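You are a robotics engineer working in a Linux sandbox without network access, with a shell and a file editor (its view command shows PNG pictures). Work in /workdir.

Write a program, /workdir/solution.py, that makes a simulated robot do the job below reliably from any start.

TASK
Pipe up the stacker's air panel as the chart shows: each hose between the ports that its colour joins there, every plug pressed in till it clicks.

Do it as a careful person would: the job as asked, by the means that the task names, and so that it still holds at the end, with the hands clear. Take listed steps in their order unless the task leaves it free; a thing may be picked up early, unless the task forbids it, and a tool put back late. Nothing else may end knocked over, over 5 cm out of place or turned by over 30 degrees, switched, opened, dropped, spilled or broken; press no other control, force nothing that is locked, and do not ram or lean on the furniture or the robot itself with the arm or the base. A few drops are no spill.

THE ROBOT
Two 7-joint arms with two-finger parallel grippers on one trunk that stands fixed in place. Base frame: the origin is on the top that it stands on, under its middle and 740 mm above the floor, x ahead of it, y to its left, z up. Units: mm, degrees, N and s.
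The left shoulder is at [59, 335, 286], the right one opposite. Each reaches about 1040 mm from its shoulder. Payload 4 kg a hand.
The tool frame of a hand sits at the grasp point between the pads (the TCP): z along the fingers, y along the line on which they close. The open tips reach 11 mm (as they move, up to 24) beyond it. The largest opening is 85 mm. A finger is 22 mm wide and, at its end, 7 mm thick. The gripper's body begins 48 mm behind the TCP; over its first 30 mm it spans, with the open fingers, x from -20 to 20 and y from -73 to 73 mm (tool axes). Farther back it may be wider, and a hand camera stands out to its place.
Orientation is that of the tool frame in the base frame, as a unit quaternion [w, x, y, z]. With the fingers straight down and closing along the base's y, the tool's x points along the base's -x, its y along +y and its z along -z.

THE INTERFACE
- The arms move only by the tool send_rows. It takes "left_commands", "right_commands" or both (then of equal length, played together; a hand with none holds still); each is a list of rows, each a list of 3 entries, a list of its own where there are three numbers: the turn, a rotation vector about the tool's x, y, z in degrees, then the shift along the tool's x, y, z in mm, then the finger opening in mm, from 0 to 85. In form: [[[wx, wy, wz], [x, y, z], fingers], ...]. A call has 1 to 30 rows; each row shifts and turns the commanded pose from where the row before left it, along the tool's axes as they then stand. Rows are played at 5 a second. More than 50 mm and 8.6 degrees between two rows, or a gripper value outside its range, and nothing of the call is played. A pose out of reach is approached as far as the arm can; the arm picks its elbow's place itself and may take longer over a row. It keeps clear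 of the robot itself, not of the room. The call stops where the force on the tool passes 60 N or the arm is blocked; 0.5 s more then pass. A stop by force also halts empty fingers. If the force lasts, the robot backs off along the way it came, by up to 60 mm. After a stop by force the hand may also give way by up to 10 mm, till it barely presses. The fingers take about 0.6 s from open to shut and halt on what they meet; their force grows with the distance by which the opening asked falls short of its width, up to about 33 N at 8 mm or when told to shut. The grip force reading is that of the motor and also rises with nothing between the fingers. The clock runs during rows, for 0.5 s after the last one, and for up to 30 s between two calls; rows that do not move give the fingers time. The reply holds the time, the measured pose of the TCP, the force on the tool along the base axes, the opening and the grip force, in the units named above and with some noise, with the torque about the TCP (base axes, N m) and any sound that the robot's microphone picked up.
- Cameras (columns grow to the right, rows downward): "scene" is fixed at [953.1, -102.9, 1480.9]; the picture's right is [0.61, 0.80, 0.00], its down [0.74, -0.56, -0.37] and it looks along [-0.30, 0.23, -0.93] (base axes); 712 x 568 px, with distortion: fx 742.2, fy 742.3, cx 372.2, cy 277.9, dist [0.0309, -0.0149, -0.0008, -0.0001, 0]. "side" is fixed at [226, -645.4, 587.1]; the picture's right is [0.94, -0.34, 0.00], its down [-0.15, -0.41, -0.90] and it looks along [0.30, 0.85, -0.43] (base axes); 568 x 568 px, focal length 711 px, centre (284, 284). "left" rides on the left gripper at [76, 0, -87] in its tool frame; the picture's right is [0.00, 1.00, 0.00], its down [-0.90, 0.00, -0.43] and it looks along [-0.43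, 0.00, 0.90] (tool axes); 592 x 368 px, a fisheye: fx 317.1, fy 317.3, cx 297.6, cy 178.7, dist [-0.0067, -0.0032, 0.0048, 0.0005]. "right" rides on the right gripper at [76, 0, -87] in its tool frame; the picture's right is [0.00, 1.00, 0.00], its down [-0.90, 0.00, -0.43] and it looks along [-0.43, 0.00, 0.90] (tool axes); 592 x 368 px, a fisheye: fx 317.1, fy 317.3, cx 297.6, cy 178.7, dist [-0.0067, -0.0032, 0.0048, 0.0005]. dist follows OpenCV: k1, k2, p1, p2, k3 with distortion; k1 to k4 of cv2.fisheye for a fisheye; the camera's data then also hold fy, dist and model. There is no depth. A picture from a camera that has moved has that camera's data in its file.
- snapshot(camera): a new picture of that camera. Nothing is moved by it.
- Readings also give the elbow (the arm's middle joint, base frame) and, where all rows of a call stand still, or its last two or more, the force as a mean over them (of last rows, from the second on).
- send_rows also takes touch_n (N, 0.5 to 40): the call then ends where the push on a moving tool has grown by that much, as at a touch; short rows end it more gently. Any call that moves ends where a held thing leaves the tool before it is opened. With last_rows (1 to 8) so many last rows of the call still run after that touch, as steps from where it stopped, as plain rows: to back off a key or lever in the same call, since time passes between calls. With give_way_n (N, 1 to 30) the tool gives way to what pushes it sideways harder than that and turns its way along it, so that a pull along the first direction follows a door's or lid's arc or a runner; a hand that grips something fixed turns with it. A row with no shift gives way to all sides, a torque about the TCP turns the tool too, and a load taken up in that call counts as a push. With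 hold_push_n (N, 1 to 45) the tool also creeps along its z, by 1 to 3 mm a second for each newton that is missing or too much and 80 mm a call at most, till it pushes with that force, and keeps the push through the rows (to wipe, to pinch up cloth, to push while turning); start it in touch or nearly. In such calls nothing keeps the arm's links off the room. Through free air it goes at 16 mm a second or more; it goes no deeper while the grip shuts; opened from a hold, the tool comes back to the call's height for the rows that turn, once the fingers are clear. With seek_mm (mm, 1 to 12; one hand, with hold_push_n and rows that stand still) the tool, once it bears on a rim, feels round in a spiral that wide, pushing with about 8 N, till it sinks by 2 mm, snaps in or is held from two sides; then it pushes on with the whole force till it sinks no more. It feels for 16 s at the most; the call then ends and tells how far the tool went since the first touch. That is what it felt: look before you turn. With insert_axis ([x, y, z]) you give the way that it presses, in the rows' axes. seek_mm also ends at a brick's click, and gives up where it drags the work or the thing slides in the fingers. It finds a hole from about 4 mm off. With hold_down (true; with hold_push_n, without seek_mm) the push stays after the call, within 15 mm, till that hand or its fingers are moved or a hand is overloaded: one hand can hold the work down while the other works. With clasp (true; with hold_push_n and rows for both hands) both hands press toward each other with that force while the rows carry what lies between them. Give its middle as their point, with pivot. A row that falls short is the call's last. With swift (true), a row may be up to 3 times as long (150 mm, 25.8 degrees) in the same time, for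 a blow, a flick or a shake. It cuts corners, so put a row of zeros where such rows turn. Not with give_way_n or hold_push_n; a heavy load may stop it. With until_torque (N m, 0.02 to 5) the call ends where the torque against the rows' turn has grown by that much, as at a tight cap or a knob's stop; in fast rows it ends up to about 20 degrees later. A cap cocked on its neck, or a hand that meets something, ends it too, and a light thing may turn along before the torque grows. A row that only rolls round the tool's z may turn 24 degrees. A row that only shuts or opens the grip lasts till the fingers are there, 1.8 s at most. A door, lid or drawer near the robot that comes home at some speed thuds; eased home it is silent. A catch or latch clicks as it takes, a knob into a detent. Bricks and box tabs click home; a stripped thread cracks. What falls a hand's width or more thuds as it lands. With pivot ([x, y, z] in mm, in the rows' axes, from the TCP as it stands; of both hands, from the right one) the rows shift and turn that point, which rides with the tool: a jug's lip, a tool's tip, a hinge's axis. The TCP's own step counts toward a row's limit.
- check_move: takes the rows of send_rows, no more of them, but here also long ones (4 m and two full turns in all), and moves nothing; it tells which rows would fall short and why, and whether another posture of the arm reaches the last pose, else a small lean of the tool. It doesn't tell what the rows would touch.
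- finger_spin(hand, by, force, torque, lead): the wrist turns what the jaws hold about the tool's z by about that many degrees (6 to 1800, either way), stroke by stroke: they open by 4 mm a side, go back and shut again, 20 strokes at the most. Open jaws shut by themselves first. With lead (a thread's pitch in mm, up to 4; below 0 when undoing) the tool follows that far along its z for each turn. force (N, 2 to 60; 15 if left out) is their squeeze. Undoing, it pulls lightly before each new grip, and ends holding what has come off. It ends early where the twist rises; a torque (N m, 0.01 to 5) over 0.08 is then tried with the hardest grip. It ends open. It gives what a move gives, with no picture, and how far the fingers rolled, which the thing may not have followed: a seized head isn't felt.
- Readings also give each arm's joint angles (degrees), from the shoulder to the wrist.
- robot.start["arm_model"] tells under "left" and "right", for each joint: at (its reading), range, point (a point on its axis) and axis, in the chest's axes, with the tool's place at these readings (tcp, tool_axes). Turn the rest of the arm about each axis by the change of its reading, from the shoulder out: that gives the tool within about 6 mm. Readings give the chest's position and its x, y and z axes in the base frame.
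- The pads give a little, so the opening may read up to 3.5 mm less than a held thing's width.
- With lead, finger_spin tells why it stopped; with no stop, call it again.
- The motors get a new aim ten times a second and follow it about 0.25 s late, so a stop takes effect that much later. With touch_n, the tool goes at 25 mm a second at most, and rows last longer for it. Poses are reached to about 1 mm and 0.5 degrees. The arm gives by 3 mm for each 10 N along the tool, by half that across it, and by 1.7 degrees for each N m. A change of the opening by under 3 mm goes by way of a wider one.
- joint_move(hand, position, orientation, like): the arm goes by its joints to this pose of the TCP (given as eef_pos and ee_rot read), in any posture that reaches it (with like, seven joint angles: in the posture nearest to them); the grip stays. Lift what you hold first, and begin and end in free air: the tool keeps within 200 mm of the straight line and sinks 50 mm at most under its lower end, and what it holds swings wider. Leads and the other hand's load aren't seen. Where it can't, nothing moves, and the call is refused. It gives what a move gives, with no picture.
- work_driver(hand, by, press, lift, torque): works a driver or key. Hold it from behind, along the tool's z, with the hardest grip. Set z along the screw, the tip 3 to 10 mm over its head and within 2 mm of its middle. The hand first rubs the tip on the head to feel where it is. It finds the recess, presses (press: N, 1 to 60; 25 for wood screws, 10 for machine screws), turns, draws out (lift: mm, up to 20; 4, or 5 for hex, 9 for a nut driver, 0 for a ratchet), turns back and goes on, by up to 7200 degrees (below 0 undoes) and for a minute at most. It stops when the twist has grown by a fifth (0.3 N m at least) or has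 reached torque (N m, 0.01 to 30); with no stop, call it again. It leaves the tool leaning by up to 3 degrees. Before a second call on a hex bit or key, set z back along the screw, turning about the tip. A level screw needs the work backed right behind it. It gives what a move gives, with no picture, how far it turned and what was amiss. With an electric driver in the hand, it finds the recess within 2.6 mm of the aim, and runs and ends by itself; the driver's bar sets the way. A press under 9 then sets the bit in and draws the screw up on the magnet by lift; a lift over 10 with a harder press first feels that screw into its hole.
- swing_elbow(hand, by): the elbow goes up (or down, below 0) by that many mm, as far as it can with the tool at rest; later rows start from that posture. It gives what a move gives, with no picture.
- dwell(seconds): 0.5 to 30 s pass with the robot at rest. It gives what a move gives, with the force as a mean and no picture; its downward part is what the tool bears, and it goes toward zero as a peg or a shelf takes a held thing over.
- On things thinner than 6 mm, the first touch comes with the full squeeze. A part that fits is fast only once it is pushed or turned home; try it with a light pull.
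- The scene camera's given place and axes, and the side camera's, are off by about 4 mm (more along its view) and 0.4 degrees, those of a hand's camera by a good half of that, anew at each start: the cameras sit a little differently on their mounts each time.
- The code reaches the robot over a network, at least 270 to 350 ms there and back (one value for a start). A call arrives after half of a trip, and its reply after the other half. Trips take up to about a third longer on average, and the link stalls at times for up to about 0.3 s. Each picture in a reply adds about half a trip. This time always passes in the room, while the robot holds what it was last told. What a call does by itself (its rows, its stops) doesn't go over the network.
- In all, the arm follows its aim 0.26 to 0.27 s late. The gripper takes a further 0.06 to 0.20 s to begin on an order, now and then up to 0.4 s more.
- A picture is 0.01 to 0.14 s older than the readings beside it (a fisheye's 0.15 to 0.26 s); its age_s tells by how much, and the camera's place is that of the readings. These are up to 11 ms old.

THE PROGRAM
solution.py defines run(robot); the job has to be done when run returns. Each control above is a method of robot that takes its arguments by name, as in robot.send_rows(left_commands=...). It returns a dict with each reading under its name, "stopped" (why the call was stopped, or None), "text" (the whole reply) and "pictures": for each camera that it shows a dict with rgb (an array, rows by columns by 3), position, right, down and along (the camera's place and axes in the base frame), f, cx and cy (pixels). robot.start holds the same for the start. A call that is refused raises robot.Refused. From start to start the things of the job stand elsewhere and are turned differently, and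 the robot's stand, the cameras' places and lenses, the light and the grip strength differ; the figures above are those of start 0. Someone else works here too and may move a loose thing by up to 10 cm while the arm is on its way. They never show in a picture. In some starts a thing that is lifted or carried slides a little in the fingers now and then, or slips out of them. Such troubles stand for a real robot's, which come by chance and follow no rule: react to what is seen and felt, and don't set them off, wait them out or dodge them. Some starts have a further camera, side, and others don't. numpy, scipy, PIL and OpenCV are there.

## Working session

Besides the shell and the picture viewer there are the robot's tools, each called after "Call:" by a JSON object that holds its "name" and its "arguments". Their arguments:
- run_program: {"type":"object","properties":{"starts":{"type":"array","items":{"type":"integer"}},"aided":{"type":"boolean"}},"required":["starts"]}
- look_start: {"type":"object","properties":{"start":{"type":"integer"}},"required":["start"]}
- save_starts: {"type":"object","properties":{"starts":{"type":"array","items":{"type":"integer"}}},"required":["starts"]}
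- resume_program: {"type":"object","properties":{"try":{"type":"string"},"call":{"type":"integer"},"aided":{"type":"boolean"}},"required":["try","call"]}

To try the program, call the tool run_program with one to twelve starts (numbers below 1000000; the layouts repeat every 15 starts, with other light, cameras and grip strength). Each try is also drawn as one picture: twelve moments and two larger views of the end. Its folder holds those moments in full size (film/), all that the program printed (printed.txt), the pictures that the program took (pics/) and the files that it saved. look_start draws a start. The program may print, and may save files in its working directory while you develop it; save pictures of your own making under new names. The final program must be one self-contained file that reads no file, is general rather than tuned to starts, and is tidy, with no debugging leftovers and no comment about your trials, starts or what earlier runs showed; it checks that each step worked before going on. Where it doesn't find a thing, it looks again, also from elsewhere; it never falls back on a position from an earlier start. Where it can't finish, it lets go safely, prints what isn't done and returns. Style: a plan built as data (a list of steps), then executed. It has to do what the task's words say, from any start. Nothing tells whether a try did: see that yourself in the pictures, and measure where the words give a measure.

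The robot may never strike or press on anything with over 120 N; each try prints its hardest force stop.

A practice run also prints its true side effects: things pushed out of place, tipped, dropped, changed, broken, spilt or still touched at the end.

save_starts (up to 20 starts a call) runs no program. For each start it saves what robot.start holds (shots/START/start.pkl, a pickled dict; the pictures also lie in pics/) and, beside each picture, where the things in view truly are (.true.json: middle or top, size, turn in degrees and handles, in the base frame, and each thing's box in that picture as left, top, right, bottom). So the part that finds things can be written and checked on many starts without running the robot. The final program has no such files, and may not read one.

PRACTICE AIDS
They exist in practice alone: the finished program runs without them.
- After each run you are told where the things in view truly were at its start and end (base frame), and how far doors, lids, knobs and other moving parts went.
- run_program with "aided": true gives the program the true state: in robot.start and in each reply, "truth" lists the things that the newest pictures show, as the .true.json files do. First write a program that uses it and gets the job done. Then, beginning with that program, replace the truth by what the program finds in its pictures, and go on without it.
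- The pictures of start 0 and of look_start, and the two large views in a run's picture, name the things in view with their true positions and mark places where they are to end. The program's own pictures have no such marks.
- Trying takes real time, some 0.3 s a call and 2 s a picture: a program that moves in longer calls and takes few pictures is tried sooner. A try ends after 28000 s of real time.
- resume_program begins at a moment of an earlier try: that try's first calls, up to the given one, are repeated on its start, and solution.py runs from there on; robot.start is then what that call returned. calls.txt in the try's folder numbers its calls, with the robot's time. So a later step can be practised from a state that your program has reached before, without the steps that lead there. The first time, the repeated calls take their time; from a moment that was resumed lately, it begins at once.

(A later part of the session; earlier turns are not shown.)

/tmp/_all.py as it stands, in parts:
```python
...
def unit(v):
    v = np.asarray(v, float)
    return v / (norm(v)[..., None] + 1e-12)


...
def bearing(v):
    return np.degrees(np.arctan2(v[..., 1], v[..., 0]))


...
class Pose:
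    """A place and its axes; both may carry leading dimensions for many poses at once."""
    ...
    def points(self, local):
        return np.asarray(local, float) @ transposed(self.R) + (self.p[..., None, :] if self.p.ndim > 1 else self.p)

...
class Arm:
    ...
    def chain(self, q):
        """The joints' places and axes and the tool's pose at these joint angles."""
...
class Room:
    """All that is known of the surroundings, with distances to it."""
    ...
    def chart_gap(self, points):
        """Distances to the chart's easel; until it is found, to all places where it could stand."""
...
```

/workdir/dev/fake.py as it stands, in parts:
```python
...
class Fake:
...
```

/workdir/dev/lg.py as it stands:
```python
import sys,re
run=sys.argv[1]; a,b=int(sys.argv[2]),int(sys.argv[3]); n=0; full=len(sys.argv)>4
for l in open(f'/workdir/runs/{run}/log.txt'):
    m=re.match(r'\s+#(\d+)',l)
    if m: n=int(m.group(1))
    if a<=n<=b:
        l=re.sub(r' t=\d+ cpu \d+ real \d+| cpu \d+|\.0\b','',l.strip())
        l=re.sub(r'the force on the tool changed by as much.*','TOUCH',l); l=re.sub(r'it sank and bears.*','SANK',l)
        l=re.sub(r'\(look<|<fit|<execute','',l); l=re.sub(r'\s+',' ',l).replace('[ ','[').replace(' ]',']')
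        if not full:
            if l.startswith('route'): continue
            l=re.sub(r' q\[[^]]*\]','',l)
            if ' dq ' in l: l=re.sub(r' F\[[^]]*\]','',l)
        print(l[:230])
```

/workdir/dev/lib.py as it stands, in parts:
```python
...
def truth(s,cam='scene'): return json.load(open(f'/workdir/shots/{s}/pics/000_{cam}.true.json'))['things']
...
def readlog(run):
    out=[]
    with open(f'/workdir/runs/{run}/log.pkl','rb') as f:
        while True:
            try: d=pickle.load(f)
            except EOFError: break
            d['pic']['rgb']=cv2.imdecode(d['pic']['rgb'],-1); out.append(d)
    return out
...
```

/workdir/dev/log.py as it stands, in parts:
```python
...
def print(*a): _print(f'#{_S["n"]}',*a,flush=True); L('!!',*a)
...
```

View /workdir/dev/m1.png

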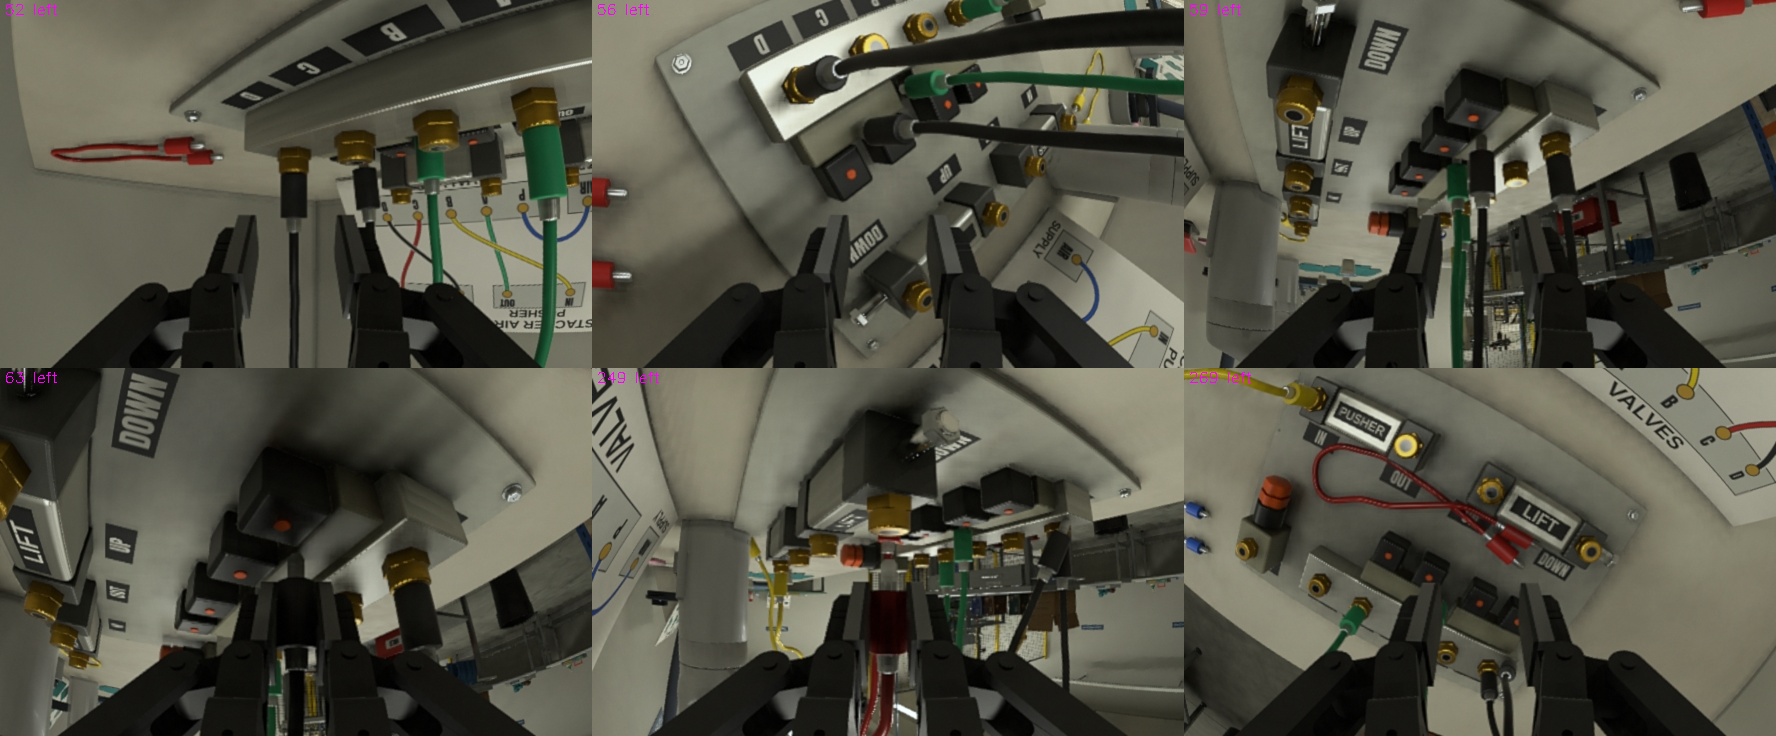

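Call:
{"name": "resume_program", "arguments": {"try": "009_start0", "call": 46, "aided": true}}

```text
start 0: the program ran to its end; ended at 185 s after 13 calls; force stops 0; side effects: ap black hose b is still touched; picture: runs/011_start0/film.png
truly, at the start (base frame, mm): blue air hose middle [358.0, 30.0, 4.0]; blue hose plug middle [466.0, 79.0, 8.0], turned 126.0 degrees; blue hose plug middle [438.0, 117.0, 8.0], turned 126.0 degrees; green air hose middle [306.0, 76.0, 9.0]; green hose plug middle [396.0, 157.0, 8.0], turned 145.0 degrees; green hose plug middle [335.0, 192.0, 9.0], turned 152.0 degrees; yellow air hose middle [275.0, 169.0, 4.0]; yellow hose plug middle [329.0, 275.0, 8.0], turned 166.0 degrees; yellow hose plug middle [278.0, 288.0, 8.0], turned 164.0 degrees; red air hose middle [853.0, 561.0, 4.0]; red hose plug middle [798.0, 456.0, 8.0], turned 141.0 degrees; red hose plug middle [761.0, 486.0, 8.0], turned 141.0 degrees; black air hose middle [778.0, 703.0, 4.0]; black hose plug middle [762.0, 585.0, 8.0], turned 161.0 degrees; black hose plug middle [717.0, 601.0, 8.0], turned 161.0 degrees; hose chart middle [289.0, 521.0, 133.0], turned 47.0 degrees
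truly, at the end (base frame, mm): blue air hose middle [358.0, 30.0, 4.0]; blue hose plug middle [466.0, 79.0, 8.0], turned 126.0 degrees; blue hose plug middle [438.0, 117.0, 8.0], turned 126.0 degrees; green air hose middle [306.0, 76.0, 9.0]; green hose plug middle [396.0, 157.0, 8.0], turned 145.0 degrees; green hose plug middle [335.0, 192.0, 9.0], turned 152.0 degrees; yellow air hose middle [275.0, 169.0, 4.0]; yellow hose plug middle [329.0, 275.0, 8.0], turned 166.0 degrees; yellow hose plug middle [278.0, 288.0, 8.0], turned 164.0 degrees; red air hose middle [853.0, 561.0, 4.0]; red hose plug middle [798.0, 456.0, 8.0], turned 141.0 degrees; red hose plug middle [761.0, 486.0, 8.0], turned 141.0 degrees; black air hose middle [639.0, 381.0, 158.0]; black hose plug middle [615.0, 391.0, 32.0], turned 6.0 degrees; black hose plug middle [685.0, 416.0, 59.0], turned 5.0 degrees; hose chart middle [289.0, 522.0, 133.0], turned 47.0 degrees
start [680.5 436.1  81.2] [ 0.3  0.4 -0.8] ["stopped in row 5 (left hand): the force on the tool changed by as much as was asked; the commanded pose now lies on the row's line, as far along as the tool got"] [([614.0, 395.0, 32.0], 6), ([685.0, 418.0, 64.0], 0)]
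seek [681.1 432.8  77.3] [-1.4  0.7  7.3] ['the left tool went since the first touch: [0.6, -3.0, -3.8]', 'the left upper arm leant on something, up to 6 N'] [([615.0, 392.0, 32.0], 3), ([685.0, 416.0, 61.0], 6)]
push [681.6 432.6  74.8] [-1.5  9.7 21.8] ['heard: snap'] [([615.0, 391.0, 32.0], 4), ([686.0, 415.0, 59.0], 8)]
up [681.5 432.8  74.5] [-2.4  9.3 25. ] [] [([615.0, 391.0, 32.0], 4), ([685.0, 416.0, 59.0], 8)]
up [681.4 432.8  74.5] [-1.2  9.  23.6] [] [([615.0, 391.0, 32.0], 4), ([685.0, 416.0, 59.0], 8)]
up [681.4 432.8  74.5] [ 1.   9.3 20.1] [] [([615.0, 391.0, 32.0], 4), ([685.0, 416.0, 59.0], 8)]
up [681.5 432.7  74.6] [ 0.4  9.9 18.5] [] [([615.0, 391.0, 32.0], 4), ([685.0, 416.0, 59.0], 8)]
```

```bash
cd /workdir/dev; python3 lg.py 009_start0 46 46 f | head -1;  grep -h -A1 "touch=5" ../runs/009_*/log.txt | grep -B1 -A0 miss | grep miss | awk '{print $(NF-1)}' | tr -d ']' | sort -n | tr '\n' ' '; cat > t19.py <<'E'
from fake import *
f=Fake(0); arm=f.arms['left']; room=Room()
t=[t for t in truth(0) if t['name']=='hose chart'][0]
D=readlog('009_start0'); d=[d for d in D if d['n']==44][0]; room.chart=Pose(*d['state']['chart'])
print('\nchart est',room.chart.points([0,96.5,133]),bearing(room.chart.R[:,0]),t['centre'])
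q=np.array(d['now']['left_joint angles']); P,A,T=arm.chain(q); print(q,'\n',P[:4],'\n',A[1], d['now']['left_elbow'])
u=unit(P[3]-P[1])
for off in (-25,0,25): print(off,room.chart_gap(arm.shoulder+np.array([[0],[50],[85],[120],[155],[200]])*u+off*A[1]))
print('corner',room.chart.points([[-210,147,266],[-210,195,266]]))
E
python3 t19.py; python3 - <<'E'
import cv2
a=cv2.imread('/workdir/runs/011_start0/film.png'); print(a.shape)
E
ls ../runs/011_start0 ../runs/011_start0/film | head -30
```

```text
#46 l rows 7 touch=5 p[680.7 435.7 77.4] q[-27 71 14 54 -64 90 -49] F[-1.6 -0.2 -0.7] w15.7 TOUCH
   2.4 2.6 2.9 3.2 3.4 3.5 3.5 3.8 3.9 4.2 4.2 4.2 4.7 4.8 5.6 5.6 6.9 7.2 7.4 7.4 7.9 7.9 8.3 8.7 
chart est [287.65 521.   133.  ] 46.73814381015303 [289.0, 521.0, 133.0]
[-26.8  69.   14.9  54.1 -63.5  90.1 -50.2] 
 [[ 59.67 330.32 157.4 ]
 [ 57.29 335.11 285.7 ]
 [229.69 429.47 361.19]
 [408.27 512.87 435.03]] 
 [-0.45  0.89  0.  ] [407.1, 509.4, 435.1]
-25 [103.33  82.8   84.15  97.76 113.51 133.76]
0 [ 88.2   61.49  62.32  77.2   92.95 113.2 ]
25 [79.08 49.66 49.9  62.28 74.7  92.65]
corner [[106.96 402.68 266.  ]
 [ 72.   435.58 266.  ]]
(1000, 1280, 3)
../runs/011_start0:
calls.txt
film
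film.png
log.txt
pics
printed.txt
solution.py

../runs/011_start0/film:
00_0s.png
01_8s.png
02_50s.png
03_67s.png
04_87s.png
05_94s.png
06_110s.png
07_119s.png
08_139s.png
09_149s.png
10_176s.png
11_185s.png
```

```bash
cd /workdir/dev; ls; wc -l src/*.py; cat build.sh; cat log.py
```

```text
build.sh
cam.py
e1.py
e2.py
e3.py
e4.py
fake.py
g1.py
g2.py
g3.py
g4.py
lg.py
lib.py
log.py
m1.png
m2.png
m3.png
mont.py
sh.py
src
src_007
t1.py
t10.py
t11.py
t12.py
t13.py
t14.py
t15.py
t16.py
t17.py
t18.py
t19.py
t2.py
t3.py
t4.py
t5.py
t6.py
t7.py
t8.py
t9.py
tab.py
v1.py
v2.py
v3.py
v4.py
v5.py
x0.py
x1.py
x2.py
    40 src/00_head.py
    31 src/05_things.py
   145 src/10_geom.py
   128 src/20_arm.py
   200 src/30_room.py
   152 src/40_view.py
   123 src/45_panel.py
    86 src/48_outline.py
   157 src/50_plugs.py
    80 src/60_rig.py
   178 src/65_route.py
   356 src/70_plan.py
   194 src/75_watch.py
   208 src/80_job.py
  2078 total
#!/bin/bash
cd /workdir/dev
if [ "$1" = final ]; then cat src/*.py > ../solution.py; else cat src/*.py log.py $1 > ../solution.py; fi
python3 -m py_compile ../solution.py && wc -l ../solution.py; date


# ---- dev logging
import pickle, time, sys, traceback
np.set_printoptions(precision=1, suppress=True, linewidth=250)
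_F=open('log.txt','w'); _print=print; _T0=time.time()
def L(*a): _print(*a,file=_F,flush=True)
def print(*a): _print(f'#{_S["n"]}',*a,flush=True); L('!!',*a)
_S={'n':0,'cpu':0,'col':None,'job':None}
_call=Rig.call; _move=Rig.move
def _c(self,control,**k):
    t=time.time(); cpu=time.process_time()-_S['cpu']
    try:
        r=_call(self,control,**k)
    except Refusal as e:
        h=k.get('hand','left'); L(f"   refused {str(e)[:20]} from {self.joints(h).round().astype(int)} to {np.round(k.get('like',[0])).astype(int)} w{self.width(h)} p{self.pose(h).p} -> {np.array(k.get('position',0))}"); raise
    finally:
        _S['n']+=1; _S['cpu']=time.process_time()
    h=k.get('hand') or ('left' if 'left_commands' in k else 'right')
    n=self.now; ex=' '.join(f'{a[:5]}={b}' for a,b in k.items() if a in('touch_n','hold_push_n','seek_mm'))
    like=' dq %.0f'%np.abs(np.array(k['like'])-self.joints(h)).max() if 'like' in k else ' rows %d'%len(k.get(h+'_commands',[]))
    L(f"   #{_S['n']} t={n['time']:.0f} cpu {cpu:.0f} real {time.time()-t:.0f} {h[0]}{like} {ex} p{self.pose(h).p} q{self.joints(h).round().astype(int)} F{self.force(h)} w{self.width(h)} {n.get('heard','')} {[v for a,v in n.items() if 'first touch' in a] or ''} {(r or '').split(': ',1)[-1][:70]}")
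    return r
def _m(self,hand,*goals,**k):
    r=_move(self,hand,*goals,**k); T=self.pose(hand)
    if norm(T.p-goals[-1].p)>1.5: L(f"      miss {T.p-goals[-1].p} {norm(turn_of(T.R.T@goals[-1].R)):.1f}deg")
    return r
def _true(T,col): return [t for t in T or [] if t['name']==f'{col} hose plug']
def _l(self,camera):
    cpu=time.process_time()-_S['cpu']
    r=self.robot.snapshot(camera=camera); _S['n']+=1; _S['cpu']=time.process_time()
    picture=r['pictures'][camera]
    hand = (self.pose(camera), self.width(camera)) if camera in HANDS else ()
    v=View(picture, self.mounts[camera], *hand); v.n=_S['n']; v.truth=r.get('truth')
    who='<'.join(sys._getframe(i).f_code.co_name for i in (2,3,4) )
    P=dict(picture); P['rgb']=cv2.imencode('.png',picture['rgb'])[1]
    j=_S['job']; hold=j and j.holding and j.work or None
    state=j and dict(panel=j.room.panel and (j.room.panel.p,j.room.panel.R),chart=j.room.chart and (j.room.chart.p,j.room.chart.R),
        hoses={c:[(p.middle,p.axis,p.match,p.port) for p in h.plugs] for c,h in j.room.hoses.items()},grip=hold and (hold.grip.p,hold.grip.R),col=_S['col'])
    with open('log.pkl','ab') as f: pickle.dump(dict(n=_S['n'],cam=camera,who=who,pic=P,now={k:x for k,x in self.now.items() if k not in('pictures','arm_model','text','truth')},truth=r.get('truth'),err=self.mounts[camera].error.copy(),state=state),f)
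    tp=_true(v.truth,_S['col'])
    L(f"   #{_S['n']} look {camera} ({who}) cpu {cpu:.0f} true",[(t['centre'],t['yaw'],t['tilt']) for t in tp])
    if hold and tp:
        f=self.pose(hold.hand)*hold.grip.inverse(); t=min(tp,key=lambda t:norm(t['centre']-f.p))
        L(f"      in-hand err (n,y,a) {f.local(t['centre'])-[0,0,1.5]} tilt believed {angle_between(f.R[:,2],-UP):.0f} true {t['tilt']}")
    return v
Rig.call=_c; Rig.look=_l; Rig.move=_m
def _P(p): return f"{p.middle} ax{(p.axis*100).round().astype(int)} m{p.match:.2f} v{len(p.views)}{'f' if p.flat else ''}"
def _wrap(cls,name,before=None,after=None):
    f=getattr(cls,name)
    def g(self,*a,**k):
        if before: before(self,*a)
        r=f(self,*a,**k)
        if after: after(self,r,*a)
        return r
    setattr(cls,name,g)
def _opt(tag):
    def g(self,o,*a):
        if o is None: L(tag,None); return
        yaw=bearing(self.room.panel.R[:,0]); tilt=90-angle_between(o.grip.R[:,2],UP)
        L(f"{tag} {o.plug.colour} {o.hand} cost {o.cost:.1f} tilt {tilt:.0f} plug {self.room.panel.local(o.plug.middle)} x-from {wrap(bearing(o.start.R[:,0])-yaw):.0f}",
          f"-> {o.port} from {wrap(bearing(o.seat.R[:,0])-yaw):.0f} top {max(w.p[2] for w in o.way):.0f}" if o.port else f"-> {self.room.panel.local(o.way[-1].p)} dir {wrap(bearing(o.way[-1].R[:,2])-yaw):.0f}")
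    return g
def _ref(self,r,hose,*a):
    tp=_true(self.views[-1].truth,hose.colour); out=[]
    for p in r:
        t=min(tp,key=lambda t:norm(t['centre']-p.middle),default=None)
        out.append(_P(p)+('' if t is None else f" err{p.at(1.5)-t['centre']} tilt {min(angle_between(p.axis,UP),angle_between(p.axis,-UP)):.0f}/{t['tilt']}"))
    L('   refresh',' | '.join(out))
_wrap(Job,'__init__',after=lambda s,r,*a:_S.update(job=s))
_wrap(Job,'fit',before=lambda s,c:(_S.update(col=c),L('== fit',c)))
_wrap(Scout,'refresh',after=_ref)
_wrap(Scout,'survey_ports',after=lambda s,r:L('survey',s.room.panel.p,bearing(s.room.panel.R[:,0]),s.rig.mounts[s.hand].error,[len(x[1]) for x in s.survey.sightings]))
_wrap(Scout,'find_hoses',after=lambda s,r:L('hoses',*[f"\n  {c} {[_P(p) for p in h.plugs]}" for c,h in s.room.hoses.items()]))
_wrap(Planner,'order',after=lambda s,r,*a:L('order',r))
for _n in('first_plug','second_plug','staging'): _wrap(Planner,_n,after=_opt(_n))
_wrap(Pilot,'route',after=lambda s,r,h,a,b,*x:L(f'      route cost {r[0]:.1f} direct time {np.abs(a-b).max()/19:.1f} stops {len(r[1])-2}') if r[0]>np.abs(a-b).max()/19+8 else 0)
_run=run
def run(robot):
    try: _run(robot)
    finally:
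        j=_S['job']
        pickle.dump(dict(ports={p:j.room.port(p) for p in PORTS},sway={c:h.sway for c,h in j.room.hoses.items()}),open('end.pkl','wb'))
        _print(f"real {time.time()-_T0:.0f} s, cpu {time.process_time():.0f} s")
```

```bash
cd /workdir/dev; cat src/00_head.py src/05_things.py src/10_geom.py src/20_arm.py src/30_room.py
```

```text
"""Pipes up the stacker's air panel as its chart shows.

The panel, the chart and the hoses are found in the pictures.  Each hose is then
fitted in two steps: one plug is picked off the bench, turned nipple down and
pressed into its port, which leaves the springy hose standing as an arch; the
plug that hangs from the arch is then taken and pressed into the other port.

Units are mm, degrees, N and s; places are in the base frame unless named otherwise.
"""
import contextlib
import itertools
from dataclasses import dataclass, field, replace

import cv2
import numpy as np
from scipy.optimize import least_squares
from scipy.spatial import ConvexHull, cKDTree
from scipy.spatial.transform import Rotation

UP = np.array([0.0, 0.0, 1.0])
HANDS = ("left", "right")
RNG = np.random.default_rng(1)


def other_hand(hand):
    return HANDS[hand == "left"]


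class Setback(Exception):
    """A step did not work; it may be tried again from what is seen now."""


class Unreachable(Setback):
    """An arm has no way to where it should go."""


class Refusal(Setback):
    """The robot refused a call, and nothing moved."""


# ---------------------------------------------------------------- the things of the job

# The panel's frame lies on the bench under port B: x runs along the valve row from
# P to D and y from that row toward the cylinders.  A port is given by its mouth.
PORTS = {
    "AIR": (-170.0, 0.0, 62.5), "P": (-90.0, 0.0, 48.5), "A": (-45.0, 0.0, 48.5), "B": (0.0, 0.0, 48.5),
    "C": (45.0, 0.0, 48.5), "D": (90.0, 0.0, 48.5), "IN": (-155.0, 150.0, 58.5), "OUT": (-65.0, 150.0, 58.5),
    "UP": (5.0, 150.0, 58.5), "DOWN": (95.0, 150.0, 58.5)}
BENCH_EDGE, WALL_DISTANCE = -165.0, 490.0  # the edge in front of the valve row; the walls behind and right of B
PANEL_MIDDLE = np.array([-35.0, 75.0, 45.0])
PANEL_BLOCKS = np.array([  # x from, x to, y from, y to, top
    (-212, 142, -58, 208, 6), (-111, 111, -21, 21, 35), (-62, 92, 21, 75, 38), (-193, -151, -21, 73, 49),
    (-173, -55, 132, 168, 45), (-11, 107, 132, 168, 45), (-200, 134, 143, 157, 33)], float)

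# The chart's frame lies on the bench under the middle of its lower edge, x to the right.
# Its dots are given to the right and up its leaning face.
CHART_DOTS = {
    "AIR": (-159, 70), "P": (-68, 70), "A": (-17, 70), "B": (34, 70), "C": (85, 70), "D": (136, 70),
    "IN": (-140, 216), "OUT": (-39, 216), "UP": (40, 216), "DOWN": (141, 216)}
CHART_HALF_WIDTH, CHART_DEPTH, CHART_HEIGHT, CHART_SLOPE = 210.0, 195.0, 266.0, np.radians(61)
CHART_FACE = np.array([[1, 0, 0], [0, np.cos(CHART_SLOPE), np.sin(CHART_SLOPE)]])

COLOURS = ("blue", "green", "yellow", "red", "black")

# A plug is given by the middle of its coloured sleeve and its axis toward the nipple.
SLEEVE_RADIUS, SLEEVE_HALF = 8.0, 13.0
NIPPLE_LENGTH, FERRULE_LENGTH = 12.0, 9.0
HOSE_RADIUS, HOSE_LENGTH = 3.0, 380.0
ARCH_SPAN = 80.0  # how far beside a seated plug the hose sets its other plug down


# ---------------------------------------------------------------- geometry

def norm(v):
    return np.linalg.norm(v, axis=-1)


def unit(v):
    v = np.asarray(v, float)
    return v / (norm(v)[..., None] + 1e-12)


def dot(a, b):
    return (a * b).sum(-1)


def heading(degrees):
    """Level unit vectors at these compass angles."""
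    a = np.radians(degrees)
    return np.stack([np.cos(a), np.sin(a), np.zeros_like(a)], -1)


def bearing(v):
    return np.degrees(np.arctan2(v[..., 1], v[..., 0]))


def wrap(degrees):
    return (degrees + 180.0) % 360.0 - 180.0


def angle_between(a, b):
    return np.degrees(np.arccos(np.clip(dot(unit(a), unit(b)), -1, 1)))


def frame(z, x):
    """Rotation matrices with this z axis and their x axis as near to x as can be."""
    z, x = np.broadcast_arrays(unit(z), np.asarray(x, float))
    x = unit(x - dot(x, z)[..., None] * z)
    return np.stack([x, np.cross(z, x), z], -1)


def turn(rotvec):
    """Rotation matrices for rotation vectors in degrees."""
    v = np.asarray(rotvec, float)
    return Rotation.from_rotvec(v.reshape(-1, 3), degrees=True).as_matrix().reshape(v.shape + (3,))


def turn_of(R):
    """Rotation vectors in degrees for rotation matrices."""
    return Rotation.from_matrix(R.reshape(-1, 3, 3)).as_rotvec(degrees=True).reshape(R.shape[:-1])


def apply(R, v):
    return (R @ np.asarray(v, float)[..., None])[..., 0]


def transposed(R):
    return np.swapaxes(R, -1, -2)


def ramp(x, low, high):
    return np.clip((x - low) / (high - low), 0, 1)


def grid(*axes):
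    """Every combination of the axes' values, as one flat array for each axis."""
    return [g.ravel() for g in np.meshgrid(*axes, indexing="ij")]


def line(a, b, n):
    return np.linspace(np.asarray(a, float), np.asarray(b, float), n)


@dataclass
class Pose:
    """A place and its axes; both may carry leading dimensions for many poses at once."""
    p: np.ndarray
    R: np.ndarray

    def __getitem__(self, i):
        return Pose(self.p[i], self.R[i])

    def __mul__(self, other):
        return Pose(self.p + apply(self.R, other.p), self.R @ other.R)

    @staticmethod
    def joined(poses):
        return Pose(np.concatenate([np.reshape(pose.p, (-1, 3)) for pose in poses]),
                    np.concatenate([np.reshape(pose.R, (-1, 3, 3)) for pose in poses]))

    def inverse(self):
        return Pose(-apply(transposed(self.R), self.p), transposed(self.R))

    def points(self, local):
        return np.asarray(local, float) @ transposed(self.R) + (self.p[..., None, :] if self.p.ndim > 1 else self.p)

    def local(self, points):
        return (np.asarray(points, float) - self.p) @ self.R

    def shifted(self, by):
        p = self.p + by
        return Pose(p, np.broadcast_to(self.R, p.shape + (3,)))

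    def backed(self, by):
        return self.shifted(-by * self.R[..., 2])

    def toward(self, other, share):
        """The poses at these shares of the straight way to the other."""
        share = np.asarray(share, float)[..., None]
        return Pose(self.p + share * (other.p - self.p), self.R @ turn(share * turn_of(self.R.T @ other.R)))


def steps_through(poses, mm, degrees):
    """The straight way from pose to pose in steps no longer than this, beginning with the first pose."""
    ways = [poses[0]]
    for a, b in itertools.pairwise(poses):
        count = int(max(1, np.ceil(norm(b.p - a.p) / mm), np.ceil(norm(turn_of(a.R.T @ b.R)) / degrees)))
        ways.append(a.toward(b, np.arange(1, count + 1) / count))
    return Pose.joined(ways)


def level_pose(x, y, yaw):
    return Pose(np.array([x, y, 0.0]), turn([0, 0, yaw]))


def small_pose(six):
    """The pose for a shift followed by a rotation vector."""
    return Pose(six[:3], turn(six[3:]))


def anneal(score, start, spread, rounds=12, size=120):
    """The parameters with the highest score, by drawing ever closer round the best so far."""
    mean, root = np.array(start, float), np.diag(np.asarray(spread, float))
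    best, best_score = mean, -np.inf
    for _ in range(rounds):
        trial = mean + RNG.standard_normal((size, len(mean))) @ root.T
        trial[0], trial[1] = best, mean
        scores = score(trial)
        order = np.argsort(-scores)[:size // 6]
        best, best_score = trial[order[0]], scores[order[0]]
        away = trial[order] - mean
        root = np.linalg.cholesky(0.75 * away.T @ away / len(order) + 0.25 * root @ root.T)
        mean = trial[order].mean(0)
    return best, best_score


# ---------------------------------------------------------------- the arms

def spin(axis, degrees):
    """Rotation matrices about one fixed axis."""
    k = np.cross(np.eye(3), axis)
    a = np.radians(degrees)[..., None, None]
    return np.eye(3) + np.sin(a) * k + (1 - np.cos(a)) * (k @ k)


def hand_spheres(opening):
    """Spheres (x, y, z, radius) in the tool frame that cover a hand; the pads come first."""
    h = opening / 2
    tip = finger_reach(opening)
    pads = [(x, s * (h + 3.5), tip - z, 3.7) for s in (-1, 1) for x in (-7.5, 7.5) for z in (3.5, 13, 24)]
    links = [(0, s * y, z, r) for s in (-1, 1) for y, z, r in (
        (h + 9, tip - 44, 12), (h + 20, tip - 52, 14), (h / 2 + 42, -50, 15), (h / 4 + 52, -70, 15),
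        (h / 2 + 10, -52, 19), (18, -78, 26))]
    body = [(0, 0, z, 41) for z in (-115, -145, -175, -205, -235)]
    fittings = [(-39, y, z, 14) for y in (-10, 10) for z in (-90, -110)] + [(83, 0, -99, 20), (55, 0, -115, 9)]
    module = [(55, y, -150, 19) for y in (-30, 0, 30)]
    return np.array(pads + links + body + fittings + module)


PADS = 12
HAND_EYE = np.array([76.0, 0.0, -87.0])   # a hand camera's place in the tool frame
HAND_GAZE = np.array([-0.30, 0.0, 0.95])  # the middle of what it sees past the fingers


def finger_reach(opening):
    """How far the finger tips stand out beyond the TCP."""
    return 23.8 - 57.15 * (1 - np.sqrt(1 - ((opening / 2 - 5) / 57.15) ** 2))


class Arm:
    """The kinematics of one arm, for choosing postures and checking what its links pass."""

    LINK_RADII = np.array([60, 60, 75, 56, 54, 54, 64, 48])
    UPPER_RADIUS = 45.0  # of the slender part next to the shoulder
    SWIVELS = np.array([-60, -35, -15, 0, 15, 35, 60])

    def __init__(self, model, chest):
        self.axes = np.array(model["axis"]) @ chest.R.T
        self.joints = chest.points(model["point"])
        self.tool = chest * Pose(np.array(model["tcp"]), np.array(model["tool_axes"]).T)
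        self.at = np.array(model["at"])
        self.low, self.high = np.array(model["range"]).T
        _, axes, self.straight = self.chain(np.zeros(7))
        self.signs = np.sign([axes[i, 1 if i % 2 else 2] for i in range(7)])
        self.shoulder = np.append(self.joints[0, :2], self.joints[1, 2])
        self.upper, self.fore = norm(self.joints[3] - self.joints[1]), norm(self.joints[5] - self.joints[3])
        self.hand = norm(self.tool.p - self.joints[5])

    def chain(self, q):
        """The joints' places and axes and the tool's pose at these joint angles."""
        R = np.broadcast_to(np.eye(3), q.shape[:-1] + (3, 3))
        t = np.zeros(q.shape[:-1] + (3,))
        places, axes = [], []
        for i in range(7):
            places.append(R @ self.joints[i] + t)
            axes.append(R @ self.axes[i])
            R = R @ spin(unit(self.axes[i]), q[..., i] - self.at[i])
            t = places[-1] - R @ self.joints[i]
        return np.stack(places, -2), np.stack(axes, -2), Pose(R @ self.tool.p + t, R @ self.tool.R)

    def links(self, q):
        """The centres of the spheres that cover the links, and the tool's pose."""
        places, _, tool = self.chain(q)
        shoulder, elbow, wrist = places[..., 1, :], places[..., 3, :], places[..., 5, :]
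        centres = [shoulder + s * (elbow - shoulder) for s in (0.45, 0.72, 1)]
        centres += [elbow + s * (wrist - elbow) for s in (0.28, 0.52, 0.76, 1)]
        return np.stack(centres + [wrist + 50 * tool.R[..., 2]], -2), tool

    def follow(self, q, goal, steps=3):
        """The joint angles nearest to q that reach the goal, and whether they do."""
        q = np.array(q, float)
        for step in range(steps + 1):
            places, axes, tool = self.chain(q)
            twist = 0.5 * np.cross(tool.R, goal.R, axis=-2).sum(-1)
            miss = np.concatenate([goal.p - tool.p, 300 * twist], -1)
            if step == steps:
                return q, norm(miss) < 3
            J = np.concatenate([np.cross(axes, tool.p[..., None, :] - places), 300 * axes], -1)
            q += np.degrees(apply(J, np.linalg.solve(transposed(J) @ J + 40 * np.eye(6), miss[..., None])[..., 0]))

    def margin(self, q):
        """Degrees left to the nearest joint limit; a nearly straight elbow or wrist counts as one."""
        limits = np.minimum(q - self.low, self.high - q).min(-1)
        return np.min([limits, (q[..., 3] - 12) / 1.5, 3.5 + 1.5 * np.abs(q[..., 5])], 0)

    @staticmethod
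    def between(start, end):
        """A posture about halfway between two, at which the wrist isn't straight."""
        postures = start + np.array([[0.5], [0.4], [0.6], [0.3], [0.7]]) * (end - start)
        return postures[np.minimum(np.abs(postures[:, 5]), 12).argmax()]

    def postures(self, goals, margin=6):
        """The postures that reach the goals, as (index of the goal, joint angles)."""
        index, swivel = grid(np.arange(len(goals.p)), self.SWIVELS)
        reach = (goals.p - self.hand * goals.R[..., 2] - self.shoulder)[index]
        span = norm(reach)
        near = (span < self.upper + self.fore - 3) & (span > 240)
        index, swivel, reach, span = index[near], swivel[near], reach[near], span[near]
        if not len(index):
            return index, np.zeros((0, 7))
        side = frame(reach, UP)
        along = (self.upper ** 2 - self.fore ** 2 + span ** 2) / (2 * span)
        out = np.sqrt(np.maximum(self.upper ** 2 - along ** 2, 1))
        elbow = apply(side, heading(swivel) * out[:, None] + UP * along[:, None])
        y_axis = np.array([0.0, 1.0, 0.0])
        found = []
        for lean in (1, -1):
            q1, q2 = bearing(lean * elbow), lean * angle_between(elbow, UP)
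            R = spin(UP, q1) @ spin(y_axis, q2)
            forearm = apply(transposed(R), reach - elbow)
            q3, q4 = bearing(self.signs[3] * forearm), self.signs[3] * angle_between(forearm, UP)
            rest = transposed(R @ spin(UP, q3) @ spin(y_axis, q4)) @ goals.R[index] @ self.straight.R.T
            for bend in (1, -1):
                q5, q6 = bearing(bend * rest[..., 2]), bend * angle_between(rest[..., 2], UP)
                q7 = bearing((transposed(spin(UP, q5) @ spin(y_axis, q6)) @ rest)[..., 0])
                found.append(wrap(np.stack([q1, q2, q3, q4, q5, q6, q7], -1) * self.signs))
        index, q = np.tile(index, 4), np.concatenate(found)
        keep = self.margin(q) > margin - 4
        index = index[keep]
        q, reached = self.follow(q[keep], goals[index])
        keep = reached & (self.margin(q) > margin)
        return index[keep], q[keep]


# ---------------------------------------------------------------- hoses, and what must not be hit

@dataclass(eq=False)
class Plug:
    """A plug by the middle of its sleeve and its axis toward the nipple."""
    colour: str
    middle: np.ndarray
    axis: np.ndarray
    match: float = 0.0      # how well it explains the pictures, about 1 at best
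    port: str = None        # where it is seated
    views: list = ()        # the hand pictures that it was measured in, the newest last
    misfit: float = 0.0     # of its edges in these
    agreed: bool = False    # whether each of them bears it out
    flat: bool = False      # whether it was measured as lying flat

    def at(self, along):
        return self.middle + np.multiply.outer(along, self.axis)

    @property
    def lying(self):
        return abs(self.axis[2]) < 0.6

    def frames(self, rolls):
        """Poses with z toward the nipple: x is up at roll 0 if it lies, or at that compass angle if it stands."""
        R = frame(self.axis, UP if self.lying else [1, 0, 0]) @ spin(UP, -np.asarray(rolls, float))
        return Pose(np.broadcast_to(self.middle, R.shape[:-1]), R)


GUESSED = 0.5  # the match of a plug that is only expected to be somewhere


def apart(plugs, gap=14.0):
    """These plugs without those that are about where an earlier one is."""
    kept = []
    for plug in plugs:
        if all(norm(plug.middle - other.middle) > gap for other in kept):
            kept.append(plug)
    return kept


def hose_curves(a, b, sways, count=48):
    """Points along a hose from plug a to plug b; each sway shifts the two handles of its curve."""
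    t = np.linspace(0, 1, count)[:, None]
    near, far = 3 * t * (1 - t) ** 2, 3 * t * t * (1 - t)
    back = -SLEEVE_HALF - FERRULE_LENGTH
    chord = ((1 - t) ** 3 + near) * a.at(back) + (far + t ** 3) * b.at(back)
    chord = chord + near * sways[:, None, 0] + far * sways[:, None, 1]
    rise = -near * a.axis - far * b.axis
    handle = np.full((len(sways), 1, 1), 200.0)
    for _ in range(4):
        length = norm(np.diff(chord + handle * rise, axis=1)).sum(1)
        handle = np.clip(handle + (HOSE_LENGTH - length[:, None, None]) / 1.4, 20, 300)
    return np.maximum(chord + handle * rise, [-np.inf, -np.inf, HOSE_RADIUS])


@dataclass
class Hose:
    colour: str
    plugs: list = field(default_factory=list)
    ports: list = ()  # those that it is to join
    sway: np.ndarray = field(default_factory=lambda: np.zeros((2, 3)))

    @property
    def seated(self):
        return [plug for plug in self.plugs if plug.port]

    @property
    def loose(self):
        return [plug for plug in self.plugs if not plug.port]

    def other(self, plug):
        return next((p for p in self.plugs if p is not plug), None)

    def curve(self):
        return hose_curves(*self.plugs, self.sway[None])[0] if len(self.plugs) == 2 else np.zeros((0, 3))

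    def beads(self, but=None):
        """Rows of (x, y, z, stiffness) that outline it, leaving out one plug and the hose next to that."""
        curve = self.curve()
        stiffness, kept, rows = np.ones(len(curve)), np.ones(len(curve), bool), []
        for plug in self.plugs:
            away = norm(curve - plug.middle)
            if plug is but:
                kept &= away > 60
                continue
            firm = 8.0 if plug.port else 3.0
            along, angle = grid([-19, -10, -3, 4, 11], np.arange(0, 360, 60))
            ring = (heading(angle) * np.where(along < -SLEEVE_HALF, 2, 5)[:, None]) @ plug.frames(0).R.T
            rows.append(np.insert(plug.at(along) + ring, 3, firm, -1))
            stiffness = np.maximum(stiffness, firm * ramp(away, 110, 20))
        return np.concatenate(rows + [np.column_stack([curve, stiffness])[kept]])


class Cloud:
    """Beads as thick as a hose, and the cost of coming near them."""

    def __init__(self, *beads):
        self.beads = np.concatenate([[[0, 0, -1e3, 0]], *beads])
        self.tree = cKDTree(self.beads[:, :3])

    def cost(self, points, radii, wanted):
        """For sets of spheres along the last axis: about 1 for a touch of a soft hose."""
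        far = np.max(radii) + wanted + HOSE_RADIUS
        gap, index = np.full(points.shape[:-1], np.inf), np.zeros(points.shape[:-1], int)
        if len(self.beads) > 1:
            near = ((points > self.beads[1:, :3].min(0) - far) & (points < self.beads[1:, :3].max(0) + far)).all(-1)
            gap[near], index[near] = self.tree.query(points[near], distance_upper_bound=far)
        return (self.beads[index % len(self.beads), 3] * shortfall(gap - radii - HOSE_RADIUS, wanted)).max(-1)


def shortfall(gap, wanted):
    """Zero for a gap as wide as wanted, one for a touch, and more beyond."""
    return np.maximum(0, 1 - gap / wanted) ** 2


def capsule_gap(points, a, b, radius):
    share = np.clip((points - a) @ (b - a) / ((b - a) @ (b - a)), 0, 1)
    return norm(points - a - share[..., None] * (b - a)) - radius


class Room:
    """All that is known of the surroundings, with distances to it."""

    def __init__(self):
        self.panel = None
        self.chart = None
        self.hoses = {colour: Hose(colour) for colour in COLOURS}
        self.robot = []  # capsules of the mast, the arms' feet and the resting arm
        self.area = None  # the hull round the panel and the hoses: the bench is free of other things there

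    def claim(self, points):
        """Adds these places to the work area."""
        known = [] if self.area is None else [self.area.points[self.area.vertices]]
        self.area = ConvexHull(np.concatenate(known + [np.reshape(points, (-1, 3))[:, :2]]))

    def outside(self, points):
        """How far these places are outside the work area."""
        if self.area is None:
            return np.full(points.shape[:-1], np.inf)
        return (points[..., :2] @ self.area.equations[:, :2].T + self.area.equations[:, 2]).max(-1)

    def port(self, name):
        return self.panel.points(PORTS[name])

    def seated(self, colour, port):
        """The plug as it sits in this port."""
        return Plug(colour, self.port(port) + SLEEVE_HALF * UP, -UP, 1.0, port)

    def cloud(self, but=None):
        """All hoses but the one of this colour."""
        return Cloud(*(hose.beads() for hose in self.hoses.values() if hose.colour != but))

    def edge_gap(self, points):
        """How far these places are inside the bench's front edge."""
        return self.panel.local(points)[..., 1] - BENCH_EDGE

    def may_hold_plug(self, points):
        """Whether these places are on or over the bench, within reach and not inside anything."""
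        inside = (self.edge_gap(points) > -40) & (self.panel.local(points)[..., :2].max(-1) < WALL_DISTANCE)
        free = (self.bench_gap(points + 8 * UP) > 4) & (self.chart is None or self.chart_gap(points) > 0)
        return inside & free & (norm(points) < 1200)

    def bench_gap(self, points):
        """Distances to the bench top and the panel."""
        gap = points[..., 2].copy()
        if self.panel is not None:
            near = (gap < 130) & (norm(points[..., :2] - self.panel.points(PANEL_MIDDLE)[:2]) < 300)
            x, y, z = self.panel.local(points[near]).astype(np.float32).T[..., None]
            b, ports = np.float32(PANEL_BLOCKS.T), np.float32(list(PORTS.values())).T
            flat = np.hypot(np.maximum(0, np.maximum(b[0] - x, x - b[1])), np.maximum(0, np.maximum(b[2] - y, y - b[3])))
            flat = np.hstack([flat, np.maximum(0, np.hypot(x - ports[0], y - ports[1]) - 9)])
            over = z - np.append(b[4], ports[2])
            gap[near] = np.minimum(gap[near], np.where(flat > 0, np.hypot(flat, np.maximum(over, 0)), over).min(-1))
        return gap

    def ground(self, points):
        """The height of whatever is under a plug that stands at these places."""
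        x, y, _ = np.moveaxis(self.panel.local(points), -1, 0)[..., None]
        b = PANEL_BLOCKS.T
        return (b[4] * ((x > b[0] - 4) & (x < b[1] + 4) & (y > b[2] - 4) & (y < b[3] + 4))).max(-1)

    def chart_gap(self, points):
        """Distances to the chart's easel; until it is found, to all places where it could stand."""
        if self.chart is not None:
            foot, half = self.chart, CHART_HALF_WIDTH
        else:
            foot, half = Pose(self.panel.points([0, 225, 0]), self.panel.R), 340
        x, y, z = np.moveaxis(foot.local(points), -1, 0)
        faces = np.stack([np.maximum(z * np.cos(CHART_SLOPE) - y * np.sin(CHART_SLOPE), z - CHART_HEIGHT),
                          np.abs(x) - half, y - CHART_DEPTH], -1)
        return norm(np.maximum(faces, 0)) + np.minimum(faces.max(-1), 0)

    def far_gap(self, points):
        """Distances to the things that are to be given a wide berth."""
        gaps = [capsule_gap(points, *capsule) for capsule in self.robot]
        if self.panel is not None:
            gaps += [self.chart_gap(points), WALL_DISTANCE - self.panel.local(points)[..., :2].max(-1)]
        return np.min(gaps, 0)
```

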